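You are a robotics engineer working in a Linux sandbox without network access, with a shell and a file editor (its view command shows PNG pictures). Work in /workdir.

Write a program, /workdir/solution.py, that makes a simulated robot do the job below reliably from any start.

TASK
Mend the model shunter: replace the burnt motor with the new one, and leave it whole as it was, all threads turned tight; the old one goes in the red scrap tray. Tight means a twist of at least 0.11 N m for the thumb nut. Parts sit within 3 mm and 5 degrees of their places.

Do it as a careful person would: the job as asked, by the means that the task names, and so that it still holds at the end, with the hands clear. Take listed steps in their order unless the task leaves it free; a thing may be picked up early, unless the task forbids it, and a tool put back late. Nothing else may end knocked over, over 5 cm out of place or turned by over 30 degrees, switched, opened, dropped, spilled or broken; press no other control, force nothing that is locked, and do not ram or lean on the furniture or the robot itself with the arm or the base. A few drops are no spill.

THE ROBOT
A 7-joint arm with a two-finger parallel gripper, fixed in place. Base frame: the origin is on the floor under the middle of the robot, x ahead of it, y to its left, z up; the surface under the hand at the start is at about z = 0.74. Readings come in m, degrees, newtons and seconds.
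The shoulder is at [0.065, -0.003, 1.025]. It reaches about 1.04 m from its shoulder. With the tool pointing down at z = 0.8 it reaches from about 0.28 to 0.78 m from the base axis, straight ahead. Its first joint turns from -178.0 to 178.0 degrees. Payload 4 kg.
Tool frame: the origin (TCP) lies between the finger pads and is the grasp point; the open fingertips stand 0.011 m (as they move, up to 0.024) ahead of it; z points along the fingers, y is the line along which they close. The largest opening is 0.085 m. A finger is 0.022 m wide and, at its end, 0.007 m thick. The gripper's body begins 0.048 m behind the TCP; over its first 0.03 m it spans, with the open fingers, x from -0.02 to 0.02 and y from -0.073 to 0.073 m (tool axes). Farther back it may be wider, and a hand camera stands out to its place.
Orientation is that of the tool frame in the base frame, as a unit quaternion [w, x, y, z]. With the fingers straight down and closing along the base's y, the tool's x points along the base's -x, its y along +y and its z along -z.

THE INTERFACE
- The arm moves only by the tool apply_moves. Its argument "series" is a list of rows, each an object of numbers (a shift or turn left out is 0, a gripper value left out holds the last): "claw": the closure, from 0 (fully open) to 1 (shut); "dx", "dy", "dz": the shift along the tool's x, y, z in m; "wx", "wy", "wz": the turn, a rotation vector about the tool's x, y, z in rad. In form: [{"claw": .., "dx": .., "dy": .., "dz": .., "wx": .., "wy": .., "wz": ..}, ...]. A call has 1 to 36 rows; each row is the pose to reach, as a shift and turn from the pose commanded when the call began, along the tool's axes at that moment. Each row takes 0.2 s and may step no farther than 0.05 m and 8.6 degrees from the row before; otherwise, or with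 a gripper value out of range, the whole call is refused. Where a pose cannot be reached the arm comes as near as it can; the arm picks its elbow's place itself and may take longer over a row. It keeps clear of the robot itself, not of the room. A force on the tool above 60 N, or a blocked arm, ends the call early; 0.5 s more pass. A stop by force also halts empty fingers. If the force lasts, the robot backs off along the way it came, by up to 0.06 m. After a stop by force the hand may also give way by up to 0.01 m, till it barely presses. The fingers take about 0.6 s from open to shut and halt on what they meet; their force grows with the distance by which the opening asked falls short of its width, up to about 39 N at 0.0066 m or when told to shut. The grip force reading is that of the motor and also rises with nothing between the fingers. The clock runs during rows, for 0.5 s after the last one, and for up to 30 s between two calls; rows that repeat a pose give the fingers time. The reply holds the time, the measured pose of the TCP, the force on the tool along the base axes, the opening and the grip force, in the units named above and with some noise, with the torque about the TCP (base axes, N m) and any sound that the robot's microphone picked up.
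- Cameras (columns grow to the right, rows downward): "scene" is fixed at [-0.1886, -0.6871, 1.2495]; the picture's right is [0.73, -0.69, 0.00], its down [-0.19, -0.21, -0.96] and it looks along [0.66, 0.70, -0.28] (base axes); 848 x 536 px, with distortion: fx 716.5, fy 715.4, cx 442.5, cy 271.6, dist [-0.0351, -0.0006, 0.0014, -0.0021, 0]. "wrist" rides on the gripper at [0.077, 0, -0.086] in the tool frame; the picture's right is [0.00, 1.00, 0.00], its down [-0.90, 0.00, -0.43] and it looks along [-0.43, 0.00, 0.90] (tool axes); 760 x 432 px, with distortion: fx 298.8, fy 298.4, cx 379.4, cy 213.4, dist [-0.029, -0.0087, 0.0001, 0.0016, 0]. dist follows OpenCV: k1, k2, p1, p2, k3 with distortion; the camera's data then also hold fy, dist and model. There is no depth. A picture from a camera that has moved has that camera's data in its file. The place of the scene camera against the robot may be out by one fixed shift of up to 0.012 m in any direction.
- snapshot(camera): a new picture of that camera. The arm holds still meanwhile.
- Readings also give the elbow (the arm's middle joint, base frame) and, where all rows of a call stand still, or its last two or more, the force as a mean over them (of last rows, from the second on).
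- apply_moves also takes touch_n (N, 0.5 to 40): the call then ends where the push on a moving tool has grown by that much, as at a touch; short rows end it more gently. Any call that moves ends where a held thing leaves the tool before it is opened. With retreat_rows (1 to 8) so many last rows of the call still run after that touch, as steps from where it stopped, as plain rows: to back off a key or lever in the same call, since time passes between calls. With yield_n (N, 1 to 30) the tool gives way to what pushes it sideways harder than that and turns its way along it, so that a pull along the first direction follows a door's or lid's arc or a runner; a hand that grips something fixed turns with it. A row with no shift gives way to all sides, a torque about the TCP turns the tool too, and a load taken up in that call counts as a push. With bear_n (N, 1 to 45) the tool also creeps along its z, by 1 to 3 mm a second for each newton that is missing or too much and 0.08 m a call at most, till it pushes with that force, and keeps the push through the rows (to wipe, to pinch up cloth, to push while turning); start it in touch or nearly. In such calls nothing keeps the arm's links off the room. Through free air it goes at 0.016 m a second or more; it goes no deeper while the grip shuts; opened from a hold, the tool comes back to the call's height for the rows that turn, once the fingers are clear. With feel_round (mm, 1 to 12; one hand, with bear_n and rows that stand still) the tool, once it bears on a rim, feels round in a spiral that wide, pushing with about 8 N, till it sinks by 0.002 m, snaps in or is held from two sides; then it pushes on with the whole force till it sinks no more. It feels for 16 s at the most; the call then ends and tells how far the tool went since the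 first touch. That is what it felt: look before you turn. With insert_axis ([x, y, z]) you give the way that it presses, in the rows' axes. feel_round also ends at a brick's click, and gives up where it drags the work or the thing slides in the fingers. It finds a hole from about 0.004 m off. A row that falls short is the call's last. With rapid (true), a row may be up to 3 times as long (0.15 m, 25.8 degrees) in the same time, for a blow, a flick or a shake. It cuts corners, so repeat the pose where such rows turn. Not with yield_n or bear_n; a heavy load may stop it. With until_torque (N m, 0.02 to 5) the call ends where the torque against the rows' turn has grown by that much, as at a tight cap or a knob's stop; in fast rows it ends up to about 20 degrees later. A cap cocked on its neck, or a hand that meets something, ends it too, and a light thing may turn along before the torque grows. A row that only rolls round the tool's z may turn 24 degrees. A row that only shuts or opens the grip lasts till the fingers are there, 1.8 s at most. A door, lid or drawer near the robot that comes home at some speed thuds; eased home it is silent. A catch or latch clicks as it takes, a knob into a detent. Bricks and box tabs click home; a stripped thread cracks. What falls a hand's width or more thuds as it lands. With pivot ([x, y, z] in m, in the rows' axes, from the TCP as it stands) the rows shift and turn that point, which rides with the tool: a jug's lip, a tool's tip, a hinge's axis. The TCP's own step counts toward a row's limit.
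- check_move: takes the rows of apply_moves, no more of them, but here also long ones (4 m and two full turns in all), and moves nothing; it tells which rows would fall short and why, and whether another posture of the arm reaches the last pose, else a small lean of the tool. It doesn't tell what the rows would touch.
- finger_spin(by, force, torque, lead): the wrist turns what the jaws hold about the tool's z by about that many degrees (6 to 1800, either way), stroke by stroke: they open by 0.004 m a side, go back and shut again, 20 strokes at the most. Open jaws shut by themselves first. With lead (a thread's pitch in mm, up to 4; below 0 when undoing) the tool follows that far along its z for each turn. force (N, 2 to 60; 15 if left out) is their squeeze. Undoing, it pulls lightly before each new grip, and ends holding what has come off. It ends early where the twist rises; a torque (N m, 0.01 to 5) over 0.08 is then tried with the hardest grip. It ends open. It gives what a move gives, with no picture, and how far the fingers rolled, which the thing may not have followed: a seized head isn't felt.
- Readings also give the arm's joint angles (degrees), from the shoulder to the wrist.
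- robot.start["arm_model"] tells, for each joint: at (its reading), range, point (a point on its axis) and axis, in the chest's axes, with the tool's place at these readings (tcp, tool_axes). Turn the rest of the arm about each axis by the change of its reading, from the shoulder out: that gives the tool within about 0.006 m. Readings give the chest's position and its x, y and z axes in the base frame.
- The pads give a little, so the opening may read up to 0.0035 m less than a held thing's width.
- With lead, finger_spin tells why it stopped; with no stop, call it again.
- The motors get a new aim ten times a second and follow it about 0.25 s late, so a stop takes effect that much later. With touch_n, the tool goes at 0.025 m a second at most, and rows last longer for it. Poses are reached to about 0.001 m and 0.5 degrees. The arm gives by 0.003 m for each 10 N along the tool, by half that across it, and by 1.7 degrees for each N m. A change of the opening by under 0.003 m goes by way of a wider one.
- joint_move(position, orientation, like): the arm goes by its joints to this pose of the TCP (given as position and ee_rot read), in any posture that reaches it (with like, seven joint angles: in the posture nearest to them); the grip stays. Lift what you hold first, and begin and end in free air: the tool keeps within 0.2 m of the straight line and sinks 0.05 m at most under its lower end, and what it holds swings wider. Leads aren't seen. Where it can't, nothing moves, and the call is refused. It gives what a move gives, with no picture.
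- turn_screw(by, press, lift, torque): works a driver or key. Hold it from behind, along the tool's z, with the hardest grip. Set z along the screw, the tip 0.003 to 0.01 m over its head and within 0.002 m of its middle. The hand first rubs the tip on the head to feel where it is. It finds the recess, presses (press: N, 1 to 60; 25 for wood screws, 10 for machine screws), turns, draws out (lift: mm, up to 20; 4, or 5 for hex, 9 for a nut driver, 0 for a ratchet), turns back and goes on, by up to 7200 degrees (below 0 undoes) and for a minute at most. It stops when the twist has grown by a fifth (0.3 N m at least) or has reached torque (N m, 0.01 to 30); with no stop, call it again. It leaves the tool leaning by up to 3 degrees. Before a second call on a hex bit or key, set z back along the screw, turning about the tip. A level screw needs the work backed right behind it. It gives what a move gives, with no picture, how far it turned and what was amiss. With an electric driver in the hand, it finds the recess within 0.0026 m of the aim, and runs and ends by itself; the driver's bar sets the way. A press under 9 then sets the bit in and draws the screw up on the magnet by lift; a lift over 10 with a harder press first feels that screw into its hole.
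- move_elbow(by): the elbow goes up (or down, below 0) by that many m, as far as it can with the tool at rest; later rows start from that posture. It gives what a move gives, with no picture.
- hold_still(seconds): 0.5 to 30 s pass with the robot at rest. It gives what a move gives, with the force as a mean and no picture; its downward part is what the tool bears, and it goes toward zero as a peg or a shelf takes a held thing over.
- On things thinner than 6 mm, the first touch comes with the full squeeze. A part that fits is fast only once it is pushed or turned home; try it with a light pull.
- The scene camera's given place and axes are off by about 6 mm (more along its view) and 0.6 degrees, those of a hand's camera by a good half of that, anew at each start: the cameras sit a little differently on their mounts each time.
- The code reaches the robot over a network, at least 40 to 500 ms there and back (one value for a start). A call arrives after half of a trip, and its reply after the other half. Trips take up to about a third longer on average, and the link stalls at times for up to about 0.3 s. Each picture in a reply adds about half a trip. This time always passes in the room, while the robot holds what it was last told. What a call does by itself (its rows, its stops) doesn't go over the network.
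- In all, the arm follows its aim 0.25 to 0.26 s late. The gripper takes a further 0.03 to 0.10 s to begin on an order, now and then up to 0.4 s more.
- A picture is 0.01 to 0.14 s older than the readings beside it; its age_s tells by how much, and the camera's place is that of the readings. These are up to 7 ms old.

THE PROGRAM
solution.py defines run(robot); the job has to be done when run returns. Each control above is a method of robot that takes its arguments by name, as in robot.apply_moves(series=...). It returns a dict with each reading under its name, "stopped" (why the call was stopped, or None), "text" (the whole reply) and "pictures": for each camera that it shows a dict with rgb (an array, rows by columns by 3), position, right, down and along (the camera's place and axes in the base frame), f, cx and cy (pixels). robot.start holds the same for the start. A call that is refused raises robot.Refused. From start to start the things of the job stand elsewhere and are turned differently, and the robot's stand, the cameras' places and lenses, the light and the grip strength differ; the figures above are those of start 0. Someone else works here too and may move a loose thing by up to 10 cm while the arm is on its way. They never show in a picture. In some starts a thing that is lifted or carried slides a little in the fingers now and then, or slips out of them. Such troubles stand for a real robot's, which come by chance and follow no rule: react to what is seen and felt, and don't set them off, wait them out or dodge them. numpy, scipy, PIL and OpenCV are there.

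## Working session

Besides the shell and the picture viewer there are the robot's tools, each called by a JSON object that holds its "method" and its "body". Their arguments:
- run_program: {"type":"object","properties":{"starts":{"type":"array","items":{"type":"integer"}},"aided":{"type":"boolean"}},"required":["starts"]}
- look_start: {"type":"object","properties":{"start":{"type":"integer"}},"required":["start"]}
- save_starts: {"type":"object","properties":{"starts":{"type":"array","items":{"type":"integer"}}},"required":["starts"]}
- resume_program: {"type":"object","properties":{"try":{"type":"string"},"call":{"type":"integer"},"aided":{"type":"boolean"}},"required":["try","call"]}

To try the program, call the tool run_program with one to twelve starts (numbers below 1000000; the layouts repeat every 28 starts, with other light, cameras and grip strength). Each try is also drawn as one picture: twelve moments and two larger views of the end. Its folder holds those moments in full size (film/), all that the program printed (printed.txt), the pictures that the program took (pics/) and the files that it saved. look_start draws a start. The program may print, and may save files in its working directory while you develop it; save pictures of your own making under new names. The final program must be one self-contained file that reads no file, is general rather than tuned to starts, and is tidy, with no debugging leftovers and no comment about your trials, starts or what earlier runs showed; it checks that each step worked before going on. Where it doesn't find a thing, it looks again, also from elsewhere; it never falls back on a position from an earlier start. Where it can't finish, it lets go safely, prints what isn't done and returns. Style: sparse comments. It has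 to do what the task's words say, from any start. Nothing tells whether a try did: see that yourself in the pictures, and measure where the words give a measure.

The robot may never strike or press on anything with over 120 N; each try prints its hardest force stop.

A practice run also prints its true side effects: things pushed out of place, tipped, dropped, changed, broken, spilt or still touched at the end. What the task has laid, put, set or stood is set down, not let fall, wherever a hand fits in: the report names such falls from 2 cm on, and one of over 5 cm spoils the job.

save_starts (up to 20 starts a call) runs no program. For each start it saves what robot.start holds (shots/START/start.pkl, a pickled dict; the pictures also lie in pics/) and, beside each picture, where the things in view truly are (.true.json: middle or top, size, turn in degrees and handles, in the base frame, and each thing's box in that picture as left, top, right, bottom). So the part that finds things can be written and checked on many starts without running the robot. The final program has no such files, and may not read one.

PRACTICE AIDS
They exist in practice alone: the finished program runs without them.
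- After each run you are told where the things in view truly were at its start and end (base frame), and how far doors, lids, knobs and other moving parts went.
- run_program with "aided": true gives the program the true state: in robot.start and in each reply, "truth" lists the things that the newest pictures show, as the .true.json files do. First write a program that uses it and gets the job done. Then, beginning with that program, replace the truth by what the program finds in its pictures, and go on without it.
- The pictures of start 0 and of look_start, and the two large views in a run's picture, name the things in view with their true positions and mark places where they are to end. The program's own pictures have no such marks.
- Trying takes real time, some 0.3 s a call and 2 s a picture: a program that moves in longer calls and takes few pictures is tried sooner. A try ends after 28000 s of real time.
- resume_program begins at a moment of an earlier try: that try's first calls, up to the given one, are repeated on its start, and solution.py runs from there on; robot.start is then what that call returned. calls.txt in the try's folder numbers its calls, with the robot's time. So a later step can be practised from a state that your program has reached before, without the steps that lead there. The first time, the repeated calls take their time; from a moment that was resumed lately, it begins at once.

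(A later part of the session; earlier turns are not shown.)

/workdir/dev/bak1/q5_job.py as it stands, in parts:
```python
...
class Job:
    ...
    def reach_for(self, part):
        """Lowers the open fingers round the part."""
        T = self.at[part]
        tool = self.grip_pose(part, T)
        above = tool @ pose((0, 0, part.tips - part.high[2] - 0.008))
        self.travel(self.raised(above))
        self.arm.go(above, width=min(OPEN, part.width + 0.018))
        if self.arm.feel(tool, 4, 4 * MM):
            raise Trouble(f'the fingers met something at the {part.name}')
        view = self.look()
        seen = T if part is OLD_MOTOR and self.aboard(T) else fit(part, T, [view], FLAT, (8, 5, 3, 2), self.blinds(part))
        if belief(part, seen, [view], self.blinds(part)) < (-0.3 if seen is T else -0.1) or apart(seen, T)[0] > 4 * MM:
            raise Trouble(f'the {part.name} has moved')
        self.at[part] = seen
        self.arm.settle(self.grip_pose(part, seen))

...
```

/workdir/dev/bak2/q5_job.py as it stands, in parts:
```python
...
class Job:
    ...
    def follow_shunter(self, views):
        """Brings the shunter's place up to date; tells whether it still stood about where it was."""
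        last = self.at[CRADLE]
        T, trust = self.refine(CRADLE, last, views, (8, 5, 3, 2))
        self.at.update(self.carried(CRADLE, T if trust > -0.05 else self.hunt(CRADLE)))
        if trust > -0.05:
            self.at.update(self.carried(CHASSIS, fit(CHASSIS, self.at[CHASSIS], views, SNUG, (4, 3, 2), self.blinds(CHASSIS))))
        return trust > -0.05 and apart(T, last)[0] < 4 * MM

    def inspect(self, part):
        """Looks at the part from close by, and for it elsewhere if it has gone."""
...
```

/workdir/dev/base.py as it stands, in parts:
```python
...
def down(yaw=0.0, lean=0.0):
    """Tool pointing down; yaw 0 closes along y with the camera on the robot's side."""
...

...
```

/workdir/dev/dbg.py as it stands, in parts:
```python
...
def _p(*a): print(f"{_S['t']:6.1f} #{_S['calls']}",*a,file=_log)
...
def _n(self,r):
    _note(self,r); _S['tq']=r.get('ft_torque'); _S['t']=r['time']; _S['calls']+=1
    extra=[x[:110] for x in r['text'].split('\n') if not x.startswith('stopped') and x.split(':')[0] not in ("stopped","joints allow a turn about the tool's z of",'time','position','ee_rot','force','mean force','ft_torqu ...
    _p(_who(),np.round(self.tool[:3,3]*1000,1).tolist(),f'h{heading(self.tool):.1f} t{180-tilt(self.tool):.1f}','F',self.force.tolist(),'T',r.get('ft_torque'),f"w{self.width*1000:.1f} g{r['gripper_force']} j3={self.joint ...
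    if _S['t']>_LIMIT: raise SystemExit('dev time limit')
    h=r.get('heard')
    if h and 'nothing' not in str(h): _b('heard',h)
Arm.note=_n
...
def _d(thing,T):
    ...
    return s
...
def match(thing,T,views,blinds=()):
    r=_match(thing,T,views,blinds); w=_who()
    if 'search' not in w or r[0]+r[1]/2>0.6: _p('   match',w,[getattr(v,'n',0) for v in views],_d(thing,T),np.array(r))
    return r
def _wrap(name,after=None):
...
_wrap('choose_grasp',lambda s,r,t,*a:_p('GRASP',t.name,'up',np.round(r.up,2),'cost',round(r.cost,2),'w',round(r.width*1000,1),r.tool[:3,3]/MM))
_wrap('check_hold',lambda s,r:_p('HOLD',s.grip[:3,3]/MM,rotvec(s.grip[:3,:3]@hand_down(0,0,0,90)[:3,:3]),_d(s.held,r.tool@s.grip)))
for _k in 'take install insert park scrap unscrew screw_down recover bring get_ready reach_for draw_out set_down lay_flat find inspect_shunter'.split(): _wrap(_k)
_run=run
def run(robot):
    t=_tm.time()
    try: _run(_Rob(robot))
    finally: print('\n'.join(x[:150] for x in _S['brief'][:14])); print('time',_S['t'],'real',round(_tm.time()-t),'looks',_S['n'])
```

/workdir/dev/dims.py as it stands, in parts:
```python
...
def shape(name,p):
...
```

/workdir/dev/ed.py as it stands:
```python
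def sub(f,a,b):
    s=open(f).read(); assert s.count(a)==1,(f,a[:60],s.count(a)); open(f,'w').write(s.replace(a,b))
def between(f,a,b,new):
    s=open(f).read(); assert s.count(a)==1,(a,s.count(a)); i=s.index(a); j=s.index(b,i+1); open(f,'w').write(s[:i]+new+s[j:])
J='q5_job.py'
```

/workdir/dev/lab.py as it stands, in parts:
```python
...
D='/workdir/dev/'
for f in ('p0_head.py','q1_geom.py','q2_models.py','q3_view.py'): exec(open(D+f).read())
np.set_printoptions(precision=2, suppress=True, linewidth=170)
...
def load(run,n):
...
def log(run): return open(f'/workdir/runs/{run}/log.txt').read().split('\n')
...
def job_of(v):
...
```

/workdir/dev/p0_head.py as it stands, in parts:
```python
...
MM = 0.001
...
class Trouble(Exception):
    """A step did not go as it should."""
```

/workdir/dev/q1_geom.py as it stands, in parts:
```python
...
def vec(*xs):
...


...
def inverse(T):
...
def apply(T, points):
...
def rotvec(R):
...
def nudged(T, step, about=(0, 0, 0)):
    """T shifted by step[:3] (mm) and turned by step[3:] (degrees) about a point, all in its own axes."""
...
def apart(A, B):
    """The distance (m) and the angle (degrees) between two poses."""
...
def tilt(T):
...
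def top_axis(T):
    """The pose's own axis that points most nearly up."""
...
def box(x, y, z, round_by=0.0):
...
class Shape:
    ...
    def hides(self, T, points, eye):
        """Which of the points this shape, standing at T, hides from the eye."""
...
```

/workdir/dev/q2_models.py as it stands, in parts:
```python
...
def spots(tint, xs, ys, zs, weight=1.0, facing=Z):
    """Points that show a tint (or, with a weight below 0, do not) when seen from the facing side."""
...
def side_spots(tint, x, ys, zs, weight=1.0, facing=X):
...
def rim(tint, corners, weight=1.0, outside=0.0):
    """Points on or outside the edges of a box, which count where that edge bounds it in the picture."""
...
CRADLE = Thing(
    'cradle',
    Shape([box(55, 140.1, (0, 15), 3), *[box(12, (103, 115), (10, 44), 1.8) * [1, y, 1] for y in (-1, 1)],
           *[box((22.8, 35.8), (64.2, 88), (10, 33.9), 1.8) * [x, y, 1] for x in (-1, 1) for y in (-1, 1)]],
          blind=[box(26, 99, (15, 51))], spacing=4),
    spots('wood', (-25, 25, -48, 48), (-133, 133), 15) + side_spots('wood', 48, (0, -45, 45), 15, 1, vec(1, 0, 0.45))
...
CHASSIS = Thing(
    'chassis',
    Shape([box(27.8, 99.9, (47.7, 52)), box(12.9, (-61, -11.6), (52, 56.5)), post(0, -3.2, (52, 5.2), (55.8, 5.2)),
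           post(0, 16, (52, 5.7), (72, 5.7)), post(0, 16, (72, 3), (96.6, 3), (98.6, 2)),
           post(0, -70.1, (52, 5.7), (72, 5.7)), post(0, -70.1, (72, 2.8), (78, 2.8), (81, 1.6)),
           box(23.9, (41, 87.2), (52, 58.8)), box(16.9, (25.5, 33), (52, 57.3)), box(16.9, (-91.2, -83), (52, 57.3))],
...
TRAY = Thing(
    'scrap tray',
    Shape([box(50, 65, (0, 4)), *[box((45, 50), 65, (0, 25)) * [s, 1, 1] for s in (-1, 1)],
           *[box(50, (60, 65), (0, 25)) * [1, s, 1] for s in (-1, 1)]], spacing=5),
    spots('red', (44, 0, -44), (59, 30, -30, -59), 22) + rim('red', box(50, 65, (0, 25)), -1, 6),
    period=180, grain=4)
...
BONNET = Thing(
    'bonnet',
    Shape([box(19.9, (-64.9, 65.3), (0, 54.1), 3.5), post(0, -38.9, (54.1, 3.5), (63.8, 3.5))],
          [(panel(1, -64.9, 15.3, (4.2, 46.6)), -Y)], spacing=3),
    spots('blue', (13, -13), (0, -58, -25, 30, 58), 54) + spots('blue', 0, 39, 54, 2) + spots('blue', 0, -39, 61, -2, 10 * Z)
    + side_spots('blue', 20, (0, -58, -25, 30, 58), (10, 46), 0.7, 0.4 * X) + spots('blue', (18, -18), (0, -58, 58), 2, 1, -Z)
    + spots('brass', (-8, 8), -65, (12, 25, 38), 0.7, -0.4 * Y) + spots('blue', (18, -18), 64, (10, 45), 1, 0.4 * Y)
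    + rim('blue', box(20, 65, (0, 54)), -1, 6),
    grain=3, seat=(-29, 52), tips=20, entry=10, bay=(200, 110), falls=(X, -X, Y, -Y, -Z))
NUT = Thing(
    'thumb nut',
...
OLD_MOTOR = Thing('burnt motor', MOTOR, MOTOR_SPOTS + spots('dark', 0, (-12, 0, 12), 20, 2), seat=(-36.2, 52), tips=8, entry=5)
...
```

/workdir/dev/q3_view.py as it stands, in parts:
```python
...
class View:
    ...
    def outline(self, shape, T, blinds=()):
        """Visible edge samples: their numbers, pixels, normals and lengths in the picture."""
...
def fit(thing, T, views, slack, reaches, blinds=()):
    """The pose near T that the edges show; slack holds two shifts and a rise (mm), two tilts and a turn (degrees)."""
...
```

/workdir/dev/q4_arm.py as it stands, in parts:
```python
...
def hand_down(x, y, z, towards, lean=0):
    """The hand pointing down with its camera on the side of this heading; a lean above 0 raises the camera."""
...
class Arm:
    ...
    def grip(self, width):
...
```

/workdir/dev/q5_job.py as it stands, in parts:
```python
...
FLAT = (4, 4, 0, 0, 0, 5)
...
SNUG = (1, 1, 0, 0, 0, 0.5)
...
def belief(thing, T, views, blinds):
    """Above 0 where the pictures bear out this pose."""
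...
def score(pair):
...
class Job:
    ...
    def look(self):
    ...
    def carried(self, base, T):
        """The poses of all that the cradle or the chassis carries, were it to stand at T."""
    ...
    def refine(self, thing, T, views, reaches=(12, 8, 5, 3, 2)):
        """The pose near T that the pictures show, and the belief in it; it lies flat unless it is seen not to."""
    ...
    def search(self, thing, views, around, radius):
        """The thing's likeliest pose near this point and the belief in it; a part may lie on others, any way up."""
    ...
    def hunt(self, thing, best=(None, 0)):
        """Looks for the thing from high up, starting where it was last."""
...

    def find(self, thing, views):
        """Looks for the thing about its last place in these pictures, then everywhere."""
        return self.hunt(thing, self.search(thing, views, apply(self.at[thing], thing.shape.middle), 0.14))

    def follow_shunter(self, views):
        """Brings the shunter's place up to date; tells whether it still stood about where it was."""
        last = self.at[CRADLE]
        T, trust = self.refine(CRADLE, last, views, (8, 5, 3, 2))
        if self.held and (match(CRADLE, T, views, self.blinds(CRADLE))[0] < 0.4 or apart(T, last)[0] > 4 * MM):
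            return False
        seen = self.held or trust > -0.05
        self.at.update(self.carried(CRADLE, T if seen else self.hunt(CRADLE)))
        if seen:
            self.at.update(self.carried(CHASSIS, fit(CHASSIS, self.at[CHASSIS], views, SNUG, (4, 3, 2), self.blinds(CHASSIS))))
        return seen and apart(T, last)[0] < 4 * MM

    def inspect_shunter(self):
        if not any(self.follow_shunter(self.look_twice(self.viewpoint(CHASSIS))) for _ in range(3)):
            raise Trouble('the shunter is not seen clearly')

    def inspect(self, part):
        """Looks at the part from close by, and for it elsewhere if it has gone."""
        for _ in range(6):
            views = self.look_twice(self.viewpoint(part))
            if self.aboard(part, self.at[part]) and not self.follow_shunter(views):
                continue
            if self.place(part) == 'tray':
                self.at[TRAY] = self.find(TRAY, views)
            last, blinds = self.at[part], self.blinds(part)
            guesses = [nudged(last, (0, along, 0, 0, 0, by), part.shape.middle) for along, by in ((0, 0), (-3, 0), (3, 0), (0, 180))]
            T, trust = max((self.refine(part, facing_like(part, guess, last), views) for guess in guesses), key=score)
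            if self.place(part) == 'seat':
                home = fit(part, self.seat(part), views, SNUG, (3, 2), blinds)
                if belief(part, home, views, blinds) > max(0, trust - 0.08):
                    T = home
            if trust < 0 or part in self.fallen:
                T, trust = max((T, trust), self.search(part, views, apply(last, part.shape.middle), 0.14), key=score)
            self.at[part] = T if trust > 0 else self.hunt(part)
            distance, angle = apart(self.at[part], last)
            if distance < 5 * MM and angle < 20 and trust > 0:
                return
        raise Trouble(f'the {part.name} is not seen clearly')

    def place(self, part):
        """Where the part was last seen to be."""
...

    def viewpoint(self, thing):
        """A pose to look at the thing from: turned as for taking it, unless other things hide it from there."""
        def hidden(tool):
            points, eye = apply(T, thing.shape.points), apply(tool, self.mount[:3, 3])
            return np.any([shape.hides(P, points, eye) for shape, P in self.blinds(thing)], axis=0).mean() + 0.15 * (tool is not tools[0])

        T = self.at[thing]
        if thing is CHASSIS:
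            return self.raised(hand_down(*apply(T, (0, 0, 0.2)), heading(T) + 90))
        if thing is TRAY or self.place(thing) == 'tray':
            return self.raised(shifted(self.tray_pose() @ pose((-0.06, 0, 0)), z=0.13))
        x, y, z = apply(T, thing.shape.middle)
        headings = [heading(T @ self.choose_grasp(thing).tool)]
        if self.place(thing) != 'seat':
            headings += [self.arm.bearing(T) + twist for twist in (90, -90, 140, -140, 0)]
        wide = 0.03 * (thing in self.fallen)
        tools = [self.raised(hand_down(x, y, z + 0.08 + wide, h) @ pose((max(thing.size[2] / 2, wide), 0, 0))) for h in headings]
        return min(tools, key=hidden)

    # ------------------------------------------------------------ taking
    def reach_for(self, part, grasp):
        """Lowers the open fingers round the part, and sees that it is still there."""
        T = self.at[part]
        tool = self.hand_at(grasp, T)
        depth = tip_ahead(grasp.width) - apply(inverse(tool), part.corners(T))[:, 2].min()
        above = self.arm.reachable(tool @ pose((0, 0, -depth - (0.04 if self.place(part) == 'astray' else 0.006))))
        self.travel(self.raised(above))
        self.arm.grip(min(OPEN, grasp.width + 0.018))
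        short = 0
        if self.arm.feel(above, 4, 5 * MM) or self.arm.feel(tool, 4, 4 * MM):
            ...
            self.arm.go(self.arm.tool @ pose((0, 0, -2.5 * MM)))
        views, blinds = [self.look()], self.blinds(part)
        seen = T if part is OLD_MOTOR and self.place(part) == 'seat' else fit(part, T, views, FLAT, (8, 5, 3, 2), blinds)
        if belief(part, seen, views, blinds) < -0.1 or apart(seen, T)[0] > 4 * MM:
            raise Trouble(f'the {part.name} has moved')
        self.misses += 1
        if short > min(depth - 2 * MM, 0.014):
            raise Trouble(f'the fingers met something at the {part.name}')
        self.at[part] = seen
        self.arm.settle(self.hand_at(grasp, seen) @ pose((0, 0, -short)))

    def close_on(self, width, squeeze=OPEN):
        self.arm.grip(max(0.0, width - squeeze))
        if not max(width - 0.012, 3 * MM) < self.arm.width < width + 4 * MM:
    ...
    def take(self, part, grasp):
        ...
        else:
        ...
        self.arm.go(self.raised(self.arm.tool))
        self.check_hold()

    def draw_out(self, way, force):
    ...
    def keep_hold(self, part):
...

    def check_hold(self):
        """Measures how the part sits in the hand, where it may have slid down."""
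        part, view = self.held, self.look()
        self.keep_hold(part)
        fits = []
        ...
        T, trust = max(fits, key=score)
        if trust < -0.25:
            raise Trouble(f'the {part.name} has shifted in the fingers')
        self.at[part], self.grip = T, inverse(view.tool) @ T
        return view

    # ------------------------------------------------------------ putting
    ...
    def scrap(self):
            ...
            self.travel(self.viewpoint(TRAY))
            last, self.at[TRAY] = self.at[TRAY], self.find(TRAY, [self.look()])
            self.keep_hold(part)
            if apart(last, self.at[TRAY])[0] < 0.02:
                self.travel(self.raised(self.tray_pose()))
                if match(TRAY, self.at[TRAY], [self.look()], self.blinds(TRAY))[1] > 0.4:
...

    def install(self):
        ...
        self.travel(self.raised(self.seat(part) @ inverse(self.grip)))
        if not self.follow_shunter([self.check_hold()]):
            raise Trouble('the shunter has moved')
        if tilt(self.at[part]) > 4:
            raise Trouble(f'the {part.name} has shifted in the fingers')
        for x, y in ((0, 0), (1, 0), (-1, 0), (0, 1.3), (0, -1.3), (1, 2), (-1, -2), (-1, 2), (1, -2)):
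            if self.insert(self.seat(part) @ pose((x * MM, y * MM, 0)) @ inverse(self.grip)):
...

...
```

View /workdir/v/a.png

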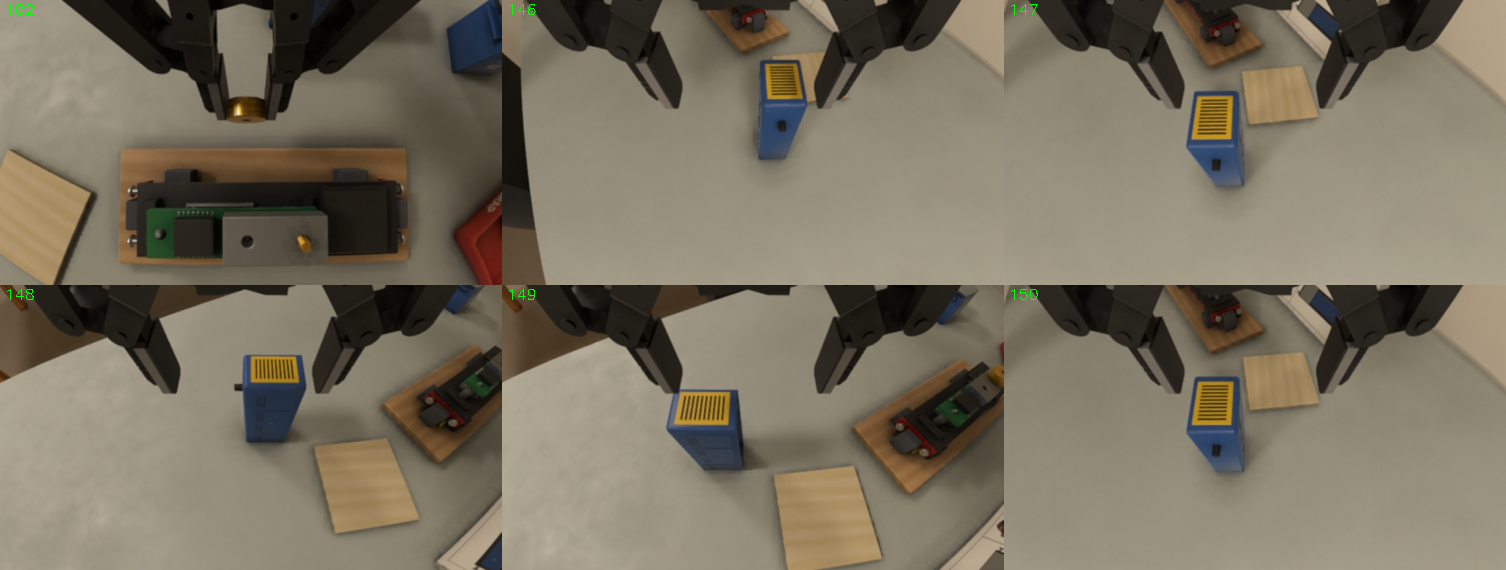

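```bash
cd /workdir/dev; python3 - <<'E'
exec(open('ed.py').read())
M='q2_models.py'
between(M,"    spots('blue', (13, -13), (0, -58, -25, 30, 58), 54)","    grain=3, seat=(-29, 52)","""    spots('blue', (13, -13), (0, -58, -25, 30, 58), 54) + spots('blue', 0, 39, 54, 2)
    + spots('blue', 0, -39, 60, -4, 10 * Z) + spots('dark', 0, -39, 60, 4, 10 * Z)
    + side_spots('blue', 20, (0, -58, -25, 30, 58), (10, 46), 0.7, 0.4 * X) + spots('blue', (18, -18), (0, -58, 58), 2, 1, -Z)
    + spots('brass', (-12, 12), -65, (8, 25, 43), 2, -0.4 * Y) + spots('blue', (-12, 12), 65, (8, 25, 43), 2, 0.4 * Y)
    + rim('blue', box(20, 65, (0, 54)), -1, 6),
""")
between(J,"    def find(","    def follow_shunter(",'''    def find_tray(self, views):
        """Brings the tray's place up to date; tells whether it still stood about where it was."""
        last = self.at[TRAY]
        T, trust = self.refine(TRAY, last, views)
        self.at[TRAY] = T if trust > -0.05 else self.hunt(TRAY, self.search(TRAY, views, last[:3, 3], 0.14))
        return apart(last, self.at[TRAY])[0] < 0.02

''')
between(J,"        if self.held and (match(CRADLE","    def inspect_shunter(",'''        self.at.update(self.carried(CRADLE, T if trust > -0.05 else self.hunt(CRADLE)))
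        if trust > -0.05:
            self.at.update(self.carried(CHASSIS, fit(CHASSIS, self.at[CHASSIS], views, SNUG, (4, 3, 2), self.blinds(CHASSIS))))
        return trust > -0.05 and apart(T, last)[0] < 4 * MM

''')
sub(J,"                self.at[TRAY] = self.find(TRAY, views)\n","                self.find_tray(views)\n")
sub(J,'''            last, self.at[TRAY] = self.at[TRAY], self.find(TRAY, [self.look()])
            self.keep_hold(part)
            if apart(last, self.at[TRAY])[0] < 0.02:
''','''            still = self.find_tray([self.look()])
            self.keep_hold(part)
            if still:
''')
sub(J,'''                T, trust = max((T, trust), self.search(part, views, apply(last, part.shape.middle), 0.14), key=score)
''','''                found = self.search(part, views, apply(last, part.shape.middle), 0.14)
                T, trust = found if score(found) > trust + 0.03 else (T, trust)
''')
sub(J,'''            if distance < 5 * MM and angle < 20 and trust > 0:
                return
''','''            if distance < 5 * MM and angle < 20 and trust > 0:
                return
            self.misses *= distance < 0.015
''')
sub(J,'''        if not self.follow_shunter([self.check_hold()]):
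            raise Trouble('the shunter has moved')
        if tilt(self.at[part]) > 4:
            raise Trouble(f'the {part.name} has shifted in the fingers')
''','''        view = self.look()
        if not self.check_hold(part, view) or tilt(self.at[part]) > 4:
            raise Trouble(f'the {part.name} has shifted in the fingers')
        if match(CRADLE, self.at[CRADLE], [view], self.blinds(CRADLE))[0] < 0.3:
            raise Trouble('the shunter has moved')
''')
sub(J,"        self.check_hold()\n","        self.check_hold(part, self.look())\n")
sub(J,'''    def check_hold(self):
        """Measures how the part sits in the hand, where it may have slid down."""
        part, view = self.held, self.look()
''','''    def check_hold(self, part, view):
        """Measures how the part sits in the hand, where it may have slid down; tells whether that is clear."""
''')
sub(J,'''        if trust < -0.25:
            raise Trouble(f'the {part.name} has shifted in the fingers')
        self.at[part], self.grip = T, inverse(view.tool) @ T
        return view
''','''        if trust > -0.2:
            self.at[part], self.grip = T, inverse(view.tool) @ T
        return trust > -0.2
''')
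between(J,"        views, blinds = [self.look()], self.blinds(part)\n","        if short > min(",'''        self.misses += 1
        seen = T
        if self.hidden(part, self.arm.tool) < 0.5:
            views, blinds = [self.look()], self.blinds(part)
            seen = T if part is OLD_MOTOR and self.place(part) == 'seat' else fit(part, T, views, FLAT, (8, 5, 3, 2), blinds)
            if belief(part, seen, views, blinds) < -0.1 or apart(seen, T)[0] > 4 * MM:
                raise Trouble(f'the {part.name} has moved')
''')
between(J,"    def viewpoint(","        T = self.at[thing]\n        if thing is CHASSIS",'''    def hidden(self, part, tool):
        """The share of the part's outline that other things hide from the camera."""
        T, eye = self.at[part], apply(tool, self.mount[:3, 3])
        points = apply(T, part.shape.points[part.shape.outline(T, eye)])
        return np.any([shape.hides(P, points, eye) for shape, P in self.blinds(part)], axis=0).mean()

    def viewpoint(self, thing):
        """A pose to look at the thing from: turned as for taking it, unless other things hide it from there."""
''')
sub(J,"        return min(tools, key=hidden)\n","        return min(tools, key=lambda tool: self.hidden(thing, tool) + 0.15 * (tool is not tools[0]))\n")
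s=open('dbg.py').read()
s=s.replace("_wrap('check_hold',lambda s,r:_p('HOLD',s.grip[:3,3]/MM,rotvec(s.grip[:3,:3]@hand_down(0,0,0,90)[:3,:3]),_d(s.held,r.tool@s.grip)))","_wrap('check_hold',lambda s,r,t,v:_p('HOLD',r,s.grip[:3,3]/MM,rotvec(s.grip[:3,:3]@hand_down(0,0,0,90)[:3,:3]),_d(s.held,v.tool@s.grip)))").replace("lay_flat find ","lay_flat find_tray ")
s=s.replace("if 'search' not in w or r[0]+r[1]/2>0.6:","if 'check_hold' not in w and ('search' not in w or r[0]+r[1]/2>0.75):")
s=s.replace("_S['brief'][:14]","_S['brief'][:16]").replace("if h and 'nothing' not in str(h): _b","if h and 'thud' in str(h): _b")
open('dbg.py','w').write(s)
E
cat > t17.py <<'E'
exec(open('lab.py').read())
import collections
res=collections.defaultdict(list)
for r in sorted(glob.glob('/workdir/runs/018*')+glob.glob('/workdir/runs/019_start2*')+glob.glob('/workdir/runs/020*')):
    r=os.path.basename(r)
    for n,w in [(int(l.split()[3]),l.split()[4]) for l in log(r) if ' LOOK ' in l]:
        if 'check_hold<install' in w:
            v=load(r,n); j=job_of(v); res['hover '+v.held.name].append(match(CRADLE,j.at[CRADLE],[v],j.blinds(CRADLE))[0])
        if w.startswith('scrap'):
            v=load(r,n); j=job_of(v); res['tray'].append(j.refine(TRAY,j.at[TRAY],[v])[1])
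        if w.startswith('reach_for'):
            v=load(r,n); j=job_of(v); th=min([t for t in j.at if t.is_part],key=lambda t:np.linalg.norm(apply(j.at[t],(0,0,t.tips))-apply(v.tool,(0,0,0.022)))); res['hid '+th.name].append(j.hidden(th,v.tool))
for k,a in sorted(res.items()): print(k,np.sort(a)[[0,1,len(a)//2,-2,-1]])
for ns in ((146,147),(148,149)):
    vs=[load('020_start15',n) for n in ns]; j=job_of(vs[0]); j.fallen.add(BONNET)
    T,b=j.search(BONNET,vs,(.544,-.29),0.08); print(ns,T[:3,3],T[:3,2],top_axis(T),round(b,2),[round(j.refine(BONNET,nudged(T,[0,0,0,*(180*a)],vec(0,0,.027)),vs)[1],2) for a in (X,Y,Z)])
E
python3 t17.py
```

```text
hid ballast weight [0.   0.   0.05 0.96 1.  ]
hid bonnet [0. 0. 0. 0. 0.]
hid burnt motor [0.16 0.16 0.18 0.19 0.2 ]
hid cab [0. 0. 0. 0. 0.]
hid circuit board [0.   0.   0.04 0.05 0.05]
hid new motor [0. 0. 0. 0. 0.]
hid thumb nut [0.   0.   0.   0.   0.14]
hover ballast weight [0.61 0.61 0.67 0.68 0.71]
hover bonnet [0.48 0.52 0.62 0.65 0.69]
hover cab [0.69 0.71 0.75 0.76 0.79]
hover circuit board [0.61 0.61 0.63 0.71 0.72]
hover new motor [0.57 0.6  0.62 0.64 0.65]
hover thumb nut [0.52 0.59 0.62 0.63 0.7 ]
tray [-0.3   0.09  0.12  0.25  0.26]
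(146, 147) [ 0.53 -0.31  0.81] [0.5  0.87 0.  ] [-0. -1. -0.] 0.48 [np.float64(-0.5), np.float64(0.4), np.float64(-0.6)]
(148, 149) [ 0.56 -0.27  0.81] [-0.51 -0.86  0.  ] [-0. -1. -0.] 0.37 [np.float64(-0.21), np.float64(0.2), np.float64(-0.84)]
```

```bash
cd /workdir/dev; ls; wc -l p0_head.py q*.py dbg.py; cat b.sh; cat p0_head.py q1_geom.py
```

```text
b.sh
bak1
bak2
base.py
dbg.py
dims.json
dims.py
e1.py
e2.py
e3.py
e4.py
e5.py
e6.py
e7.py
ed.py
f1.py
f2.py
f3.py
f4.py
f5.py
f6.py
f7.py
f8.py
f9.py
lab.py
mk.sh
off.py
old_p2.py
old_p3.py
old_q4.py
old_q5.py
p0_head.py
p1_geom.py
p2_models.py
p3_view.py
q1_geom.py
q2_models.py
q3_view.py
q4_arm.py
q5_job.py
sh.py
st.pkl
t1.py
t10.py
t11.py
t12.py
t13.py
t14.py
t15.py
t16.py
t17.py
t2.py
t3.py
t4.py
t5.py
t6.py
t7.py
t8.py
t9.py
tile.py
x1.py
   22 p0_head.py
  187 q1_geom.py
  157 q2_models.py
  190 q3_view.py
  144 q4_arm.py
  695 q5_job.py
   75 dbg.py
 1470 total
#!/bin/sh
cd /workdir/dev; cat p0_head.py q1_geom.py q2_models.py q3_view.py q4_arm.py q5_job.py "$@" > ../solution.py; python3 -m py_compile ../solution.py && rm -rf ../__pycache__
"""Swaps the burnt motor of the model shunter for the new one."""
import collections
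import contextlib
import functools
import itertools
import math

import cv2
import numpy as np
from scipy.spatial import ConvexHull
from scipy.spatial.transform import Rotation

MM = 0.001
TABLE = 0.74
OPEN = 0.085
X, Y, Z = np.eye(3)
WAYS = (X, Y, Z, -X, -Y, -Z)
TINTS = ('blue', 'green', 'brass', 'red', 'wood', 'dark', 'plain', 'edge')


class Trouble(Exception):
    """A step did not go as it should."""


# ---------------------------------------------------------------- poses

def vec(*xs):
    return np.array(xs, float)


def unit(v):
    return v / (np.linalg.norm(v, axis=-1, keepdims=True) + 1e-12)


def pose(p=(0, 0, 0), R=None):
    T = np.eye(4)
    T[:3, 3] = p
    if R is not None:
        T[:3, :3] = R
    return T


def inverse(T):
    return pose(-T[:3, :3].T @ T[:3, 3], T[:3, :3].T)


def apply(T, points):
    return np.asarray(points) @ T[:3, :3].T + T[:3, 3]


def turn(axis, degrees):
    return Rotation.from_euler(axis, degrees, degrees=True).as_matrix()


def rotvec(R):
    return Rotation.from_matrix(R).as_rotvec(degrees=True)


def from_rotvec(degrees):
    return Rotation.from_rotvec(degrees, degrees=True).as_matrix()


def shifted(T, x=0.0, y=0.0, z=0.0):
    return pose((x, y, z)) @ T


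def nudged(T, step, about=(0, 0, 0)):
    """T shifted by step[:3] (mm) and turned by step[3:] (degrees) about a point, all in its own axes."""
    R = from_rotvec(step[3:])
    return T @ pose(about - R @ about + MM * np.asarray(step[:3]), R)


def step_between(A, B):
    """The step by which nudged() takes A to B."""
    D = inverse(A) @ B
    return np.append(D[:3, 3] / MM, rotvec(D[:3, :3]))


def apart(A, B):
    """The distance (m) and the angle (degrees) between two poses."""
    return np.linalg.norm(A[:3, 3] - B[:3, 3]), np.linalg.norm(rotvec(A[:3, :3].T @ B[:3, :3]))


def heading(T):
    return math.degrees(math.atan2(T[1, 0], T[0, 0]))


def tilt(T):
    return math.degrees(math.acos(np.clip(T[2, 2], -1, 1)))


def top_axis(T):
    """The pose's own axis that points most nearly up."""
    return max(WAYS, key=lambda way: T[2, :3] @ way)


def aligned(T, axis, way, about):
    """T turned the shortest way about one of its points, so that an axis of its own points this way."""
    R = Rotation.align_vectors([T[:3, :3].T @ way], [axis])[0].as_matrix()
    return T @ pose(about - R @ about, R)


def standing(x, y, yaw, z=TABLE):
    return pose((x, y, z), turn('z', yaw))


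def wrap(degrees, period=360.0):
    return (degrees + period / 2) % period - period / 2


# ---------------------------------------------------------------- shapes (built in mm)

def box(x, y, z, round_by=0.0):
    spans = [(-s, s) if np.isscalar(s) else s for s in (x, y, z)]
    if not round_by:
        return np.array(list(itertools.product(*spans)), float)
    ways = unit(np.array([w for w in itertools.product((0, 1), repeat=3) if any(w)], float))
    points = []
    for ends in itertools.product((0, 1), repeat=3):
        sign = 2.0 * np.array(ends) - 1
        corner = vec(*[s[e] for s, e in zip(spans, ends)])
        points.append(corner + sign * round_by * (ways - 1))
    return np.vstack(points)


def ring(x, y, z, radius, sides=16):
    a = np.arange(sides) * 2 * math.pi / sides
    return np.column_stack([x + radius * np.cos(a), y + radius * np.sin(a), np.full(sides, z)])


def post(x, y, *levels, sides=16):
    """An upright round body, given as (z, radius) levels."""
    return np.vstack([ring(x, y, z, radius, sides) for z, radius in levels])


def panel(axis, at, a, b):
    """The outline of a rectangle on the plane where this axis has this value."""
    a, b = [(-s, s) if np.isscalar(s) else s for s in (a, b)]
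    return np.insert(np.array([[a[0], b[0]], [a[1], b[0]], [a[1], b[1]], [a[0], b[1]]], float), axis, at, axis=1)


def over(body, points, margin=0.0):
    """Which of the points lie over the footprint of a body, given by its corners."""
    return (points @ COMPASS < (body @ COMPASS).max(0) + margin).all(-1)


def gap(a, b):
    """The room between the footprints of two bodies."""
    return ((a @ COMPASS).min(0) - (b @ COMPASS).max(0)).max()


COMPASS = ring(0, 0, 0, 1, 72).T


class Shape:
    """Convex solids and outlines drawn on them, with points sampled along all edges."""

    def __init__(self, solids, marks=(), blind=(), spacing=2.0):
        edges, planes = [], []
        for k, points in enumerate([*solids, *blind]):
            hull = ConvexHull(points)
            tris, beside = hull.simplices, hull.neighbors
            a, b, c = (points[tris[:, i]] for i in range(3))
            normal = unit(np.cross(b - a, c - a))
            normal *= np.sign(((a - points.mean(0)) * normal).sum(1))[:, None]
            planes.append(np.unique(np.column_stack([normal, (normal * a).sum(1) * MM]).round(6), axis=0))
            for i, j in itertools.product(range(len(tris) if k < len(solids) else 0), range(3)):
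                bend = normal[i] @ normal[beside[i, j]]
                if beside[i, j] > i and bend < 0.9995:
                    edges.append((points[tris[i, j - 1]], points[tris[i, j - 2]], normal[i], normal[beside[i, j]], bend < 0.55))
        for outline, normal in marks:
            edges += [(a, b, vec(*normal), vec(*normal), True) for a, b in zip(outline, np.roll(outline, 1, axis=0))]
        samples = []
        for a, b, n1, n2, sharp in edges:
            length = np.linalg.norm(b - a)
            count = max(1, int(length / spacing + 0.537))
            samples += [[*(a + (b - a) * (i + 0.5) / count) * MM, *(b - a) / count * MM, *n1, *n2, sharp] for i in range(count)]
        self.solids, samples = solids, np.array(samples)
        self.points, self.steps, self.n1, self.n2 = (samples[:, i:i + 3] for i in (0, 3, 6, 9))
        self.sharp = samples[:, 12] > 0
        self.planes = np.vstack(planes)
        self.first = np.cumsum([0] + [len(p) for p in planes[:-1]])
        corners = np.vstack([*solids, *blind]) * MM
        self.corners = corners[ConvexHull(corners).vertices]
        self.middle = (corners.min(0) + corners.max(0)) / 2

    def distance(self, T, points):
        """About how far the nearest of the points is from this shape, standing at T."""
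        beyond = apply(inverse(T), points) @ self.planes[:, :3].T - self.planes[:, 3]
        return np.maximum.reduceat(beyond, self.first, axis=1).min()

    def hides(self, T, points, eye):
        """Which of the points this shape, standing at T, hides from the eye."""
        back = inverse(T)
        start, eye = apply(back, points), apply(back, eye)
        way = unit(eye - start)
        room = self.planes[:, 3] - 0.1 * MM - start @ self.planes[:, :3].T
        rate = way @ self.planes[:, :3].T
        reach = room / np.where(np.abs(rate) < 1e-9, 1e-9, rate)
        enter = np.maximum.reduceat(np.where(rate <= -1e-9, reach, 0.5 * MM), self.first, axis=1)
        leave = np.minimum.reduceat(np.where(rate > -1e-9, reach, 1.0), self.first, axis=1)
        return (np.maximum(enter, 0.5 * MM) < leave).any(1)

    def outline(self, T, eye):
        """The edge samples that stand out as seen from the eye."""
        to_eye = unit(apply(inverse(T), eye) - self.points)
        away, towards = np.sort([(to_eye * self.n1).sum(1), (to_eye * self.n2).sum(1)], axis=0)
        ids = np.flatnonzero(np.where(self.sharp, towards > 0.15, away * towards < 0))
        return ids[~self.hides(T, apply(T, self.points[ids]), eye)]
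```

```bash
cd /workdir/dev; cat q2_models.py
```

```text
# ---------------------------------------------------------------- the things
# Each has its origin on its underside, with y pointing to the cab's end of the shunter.

def spots(tint, xs, ys, zs, weight=1.0, facing=Z):
    """Points that show a tint (or, with a weight below 0, do not) when seen from the facing side."""
    return [(*p, *facing, *facing, TINTS.index(tint), weight) for p in itertools.product(*map(np.atleast_1d, (xs, ys, zs)))]


def side_spots(tint, x, ys, zs, weight=1.0, facing=X):
    return spots(tint, x, ys, zs, weight, facing) + spots(tint, -x, ys, zs, weight, facing * [-1, 1, 1])


def spot_ring(tint, y, z, radius, weight=1.0, facing=Z):
    return [s for p in ring(0, y, z, radius, 6) for s in spots(tint, *p, weight, facing)]


def rim(tint, corners, weight=1.0, outside=0.0):
    """Points on or outside the edges of a box, which count where that edge bounds it in the picture."""
    middle, half = corners.mean(0), np.ptp(corners, axis=0) / 2
    return [(*middle + (a + b) * (half + outside) + share * np.cross(a, b) * half, *10 * a, *-10 * b, TINTS.index(tint), weight)
            for a, b in itertools.permutations(WAYS, 2) if a @ b == 0 for share in (-0.5, 0.5)]


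class Thing:
    """A shape with tinted spots; a part also has a seat on the chassis and a way to be gripped.

    period: the turn after which it looks the same; grain: the search's step;
    tips: the fingertips' height on it; entry: the height over its seat where it meets its guides;
    bay: how far towards the robot and along the shunter it is put aside; falls: its axes that may be up after a fall.
    """

    def __init__(self, name, shape, marks=(), period=360, grain=2, seat=None, tips=0, entry=0, bay=(130, 90), falls=()):
        self.name, self.shape, self.period, self.grain, self.falls = name, shape, period, grain * MM, falls
        marks = np.array(marks, float).reshape(-1, 11)
        self.spots, self.facings = marks[:, :3] * MM, marks[:, 3:9].reshape(-1, 2, 3)
        self.tints, self.weights = marks[:, 9].astype(int), marks[:, 10]
        self.is_part, self.seat = seat is not None, pose(vec(0, *seat or (0, 0)) * MM)
        self.tips, self.entry, self.bay = tips * MM, entry * MM, vec(*bay) * MM
        self.size = np.ptp(shape.corners, axis=0)

    def corners(self, T):
        return apply(T, self.shape.corners)

    def bottom(self, T):
        return self.corners(T)[:, 2].min()

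    def lying(self, T, axis, level):
        """The pose next to T with this axis straight up and the lowest corner at this level."""
        T = aligned(T, axis, Z, self.shape.middle)
        return shifted(T, z=level - self.bottom(T))


CRADLE = Thing(
    'cradle',
    Shape([box(55, 140.1, (0, 15), 3), *[box(12, (103, 115), (10, 44), 1.8) * [1, y, 1] for y in (-1, 1)],
           *[box((22.8, 35.8), (64.2, 88), (10, 33.9), 1.8) * [x, y, 1] for x in (-1, 1) for y in (-1, 1)]],
          blind=[box(26, 99, (15, 51))], spacing=4),
    spots('wood', (-25, 25, -48, 48), (-133, 133), 15) + side_spots('wood', 48, (0, -45, 45), 15, 1, vec(1, 0, 0.45))
    + spots('wood', 0, (-70, 0, 70), 52, -1) + rim('wood', box(55, 140, (0, 15)), -1, 7),
    period=180, grain=4)
CHASSIS = Thing(
    'chassis',
    Shape([box(27.8, 99.9, (47.7, 52)), box(12.9, (-61, -11.6), (52, 56.5)), post(0, -3.2, (52, 5.2), (55.8, 5.2)),
           post(0, 16, (52, 5.7), (72, 5.7)), post(0, 16, (72, 3), (96.6, 3), (98.6, 2)),
           post(0, -70.1, (52, 5.7), (72, 5.7)), post(0, -70.1, (72, 2.8), (78, 2.8), (81, 1.6)),
           box(23.9, (41, 87.2), (52, 58.8)), box(16.9, (25.5, 33), (52, 57.3)), box(16.9, (-91.2, -83), (52, 57.3))],
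          [(panel(2, 56.5, 10.9, (-59, -13.6)), Z)], [box(25, 104, (20, 47.5))], spacing=3))
TRAY = Thing(
    'scrap tray',
    Shape([box(50, 65, (0, 4)), *[box((45, 50), 65, (0, 25)) * [s, 1, 1] for s in (-1, 1)],
           *[box(50, (60, 65), (0, 25)) * [1, s, 1] for s in (-1, 1)]], spacing=5),
    spots('red', (44, 0, -44), (59, 30, -30, -59), 22) + rim('red', box(50, 65, (0, 25)), -1, 6),
    period=180, grain=4)
CAB = Thing(
    'cab',
    Shape([box(27, (-28.2, 26.8), (0, 68.4)),
           np.array([[28.2 * t, y, 75 - 6.6 * t * t] for t in np.linspace(-1, 1, 9) for y in (-30.6, 29.7)])],
          [(panel(1, 26.8, 24.5, (2.1, 35)), Y)] + [(panel(1, 26.8, (s * 4.1, s * 22.2), (41.5, 59.5)), Y) for s in (-1, 1)]
          + [(panel(0, s * 27, (-18.2, 17.8), (40.5, 60)), s * X) for s in (-1, 1)],
          [box(21, (-38.5, -28), (53, 60))], spacing=3),
    spots('brass', (0, -18, 18), 27, (10, 27), 1.5, Y) + spots('blue', (0, -18, 18), -28, (8, 20), 1.5, -Y)
    + side_spots('blue', 27, (-20, 20), (10, 22, 34), 1, 0.6 * X)
    + spots('blue', (-24, 0, 24), -28, (45, 60), 1, -0.6 * Y) + spots('blue', (-25, 25), (-20, 0, 20), 2, 1, -Z)
    + spots('edge', (-28, 28), (-20, 0, 20), 68.4, 0.5) + spots('edge', (-14, 14), (-30.6, 29.7), 73.3, 0.5)
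    + spots('blue', (0, -20, 20), (-22, 22), 71, -1) + rim('blue', box(28, (-34, 29), (0, 72)), -0.5, 6),
    grain=4, seat=(65, 52), tips=45, entry=10, bay=(170, 200), falls=(X, -X, Y, -Y, -Z))
BONNET = Thing(
    'bonnet',
    Shape([box(19.9, (-64.9, 65.3), (0, 54.1), 3.5), post(0, -38.9, (54.1, 3.5), (63.8, 3.5))],
          [(panel(1, -64.9, 15.3, (4.2, 46.6)), -Y)], spacing=3),
    spots('blue', (13, -13), (0, -58, -25, 30, 58), 54) + spots('blue', 0, 39, 54, 2)
    + spots('blue', 0, -39, 60, -4, 10 * Z) + spots('dark', 0, -39, 60, 4, 10 * Z)
    + side_spots('blue', 20, (0, -58, -25, 30, 58), (10, 46), 0.7, 0.4 * X) + spots('blue', (18, -18), (0, -58, 58), 2, 1, -Z)
    + spots('brass', (-12, 12), -65, (8, 25, 43), 2, -0.4 * Y) + spots('blue', (-12, 12), 65, (8, 25, 43), 2, 0.4 * Y)
    + rim('blue', box(20, 65, (0, 54)), -1, 6),
    grain=3, seat=(-29, 52), tips=20, entry=10, bay=(200, 110), falls=(X, -X, Y, -Y, -Z))
NUT = Thing(
    'thumb nut',
    Shape([post(0, 0, (0, 12.75), (12, 12.75), sides=24)], [(ring(0, 0, 12, 3.4), Z), (ring(0, 0, 0, 3.4), -Z)]),
    spot_ring('brass', 0, 12, 8.5, 2) + spots('dark', 0, 0, 12, 2, 0.3 * Z) + spot_ring('brass', 0, 0, 8.5, 2, -Z)
    + spots('brass', 9, (0, -8, 8), (3, 9), 2, 0.3 * X) + rim('brass', box(12, 12, (0, 12)), -0.7, 4),
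    period=0, seat=(16, 88), tips=2, entry=11, bay=(130, -10), falls=(X,))
WEIGHT = Thing(
    'ballast weight',
    Shape([box(14, 30.1, (0, 11.4))], [(ring(0, y, z, 3.5), way) for y in (-16, 16) for z, way in ((11.4, Z), (0, -Z))]),
    spots('dark', 0, (16, -16), 11, 5, 0.4 * Z) + spot_ring('plain', 16, 11, 8) + spot_ring('plain', -16, 11, 8)
    + spots('edge', 14, (-30, 30), 5.7, 1.5, 0.3 * X) + spots('edge', 14, (0, -22, 22), 5.7, -1.5, 0.3 * X)
    + spots('plain', 14, (0, -22, 22), 5.7, 1, 0.3 * X) + rim('edge', box(14, 30, (0, 11.4))),
    period=180, seat=(0, 77), tips=2, entry=22, bay=(150, -120), falls=(X,))
BOARD = Thing(
    'circuit board',
    Shape([box(15.1, (-53.9, 53.5), (0, 4.9)), box(11.1, (-34.5, -11.1), (4.9, 11.5)), post(0, 9, (4.9, 2.8), (10.4, 2.8), (12.4, 1.8))],
          [(ring(0, y, z, 3.4), way) for y in (41, -45.1) for z, way in ((4.9, Z), (0, -Z))]),
    spots('green', (9, -9), (23, -48, 0, 48), 5) + spots('green', 0, 23, 5, 2) + spots('green', 0, -23, 11.5, -4)
    + spots('green', (9, -9), (0, -48, 48), 0, 1, -Z) + spots('green', 0, (-23, 23), 0, 3, -Z)
    + rim('green', box(15, 54, (0, 5)), -1, 5),
    grain=3, seat=(-25, 72), tips=-8, entry=27, bay=(150, -120), falls=(-Z,))
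MOTOR = Shape([box(9.9, (-18.5, 22), (0, 20), 3.5), box(9.7, (-21.8, -18.5), (0.3, 19.7), 1.6),
               post(0, 10, (27, 3.4), (40, 3.4))[:, [0, 2, 1]]],
              [(np.array([[-6, y, 20], [6, y, 20]]), Z) for y in (-13.8, 18.8)])
MOTOR_SPOTS = (spots('brass', 0, (33, 29, 37), 12, 3) + spots('brass', (-8, 8), 33, 10, -1) + spots('brass', 0, (8, 47), 12, -1)
               + spots('edge', (-9, 9), (-14, 0, 14), 18) + spots('edge', (-5, 5), (-21, -18), 19))
OLD_MOTOR = Thing('burnt motor', MOTOR, MOTOR_SPOTS + spots('dark', 0, (-12, 0, 12), 20, 2), seat=(-36.2, 52), tips=8, entry=5)
NEW_MOTOR = Thing('new motor', MOTOR, MOTOR_SPOTS + spots('plain', 0, (-20, -8, 8), 20, 2), seat=(-36.2, 52), tips=8, entry=5)
SHUNTER = Thing(
    'shunter',
    Shape([*CRADLE.shape.solids, CHASSIS.shape.solids[0], *[s + p.seat[:3, 3] / MM for p in (CAB, BONNET) for s in p.shape.solids]],
          blind=[box(26, 99, (15, 51))], spacing=4),
    spots('blue', (0, -13, 13), (-30, -86, -55), 106, 1.5) + spots('blue', (-18, 18), (48, 82), 124, -2)
    + spots('wood', (-45, 45), (-132, 132), 15) + side_spots('wood', 48, (0, -45, 45), 15, 1, vec(1, 0, 0.15))
    + rim('blue', box(22, (-94, 92), (52, 106)), -1, 8),
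    grain=4)


def tip_ahead(width):
    """How far the fingertips stand ahead of the TCP at this opening."""
    return math.sqrt(0.0575 ** 2 - (width / 2 - 0.0055) ** 2) - 0.033


@functools.cache
def hand_shape(opening_mm):
    half, tip = opening_mm / 2, tip_ahead(opening_mm * MM) / MM
    solids = [box(20, 45, (-110, -52)), box(39, 45, (-110, -68))]
    for side in (-1, 1):
        solids += [s * [1, side, 1] for s in (
            box(13, (half - 0.3, half + 15), (tip - 40, tip + 2)), box(21, (half - 0.3, half + 38), (-70, tip - 37)),
            np.vstack([box(21, (half - 3, half + 20), (tip - 50, tip - 45)), box(21, (4, 30), (-85, -80))]))]
    return Shape(solids, spacing=8)


WRIST = Shape([box((40, 102), 24, (-115, -66)), box(46, 46, (-300, -110))], spacing=12)


def hand_points(tool, opening):
    return apply(tool, np.vstack([hand_shape(round(opening / MM)).points, WRIST.points]))
```

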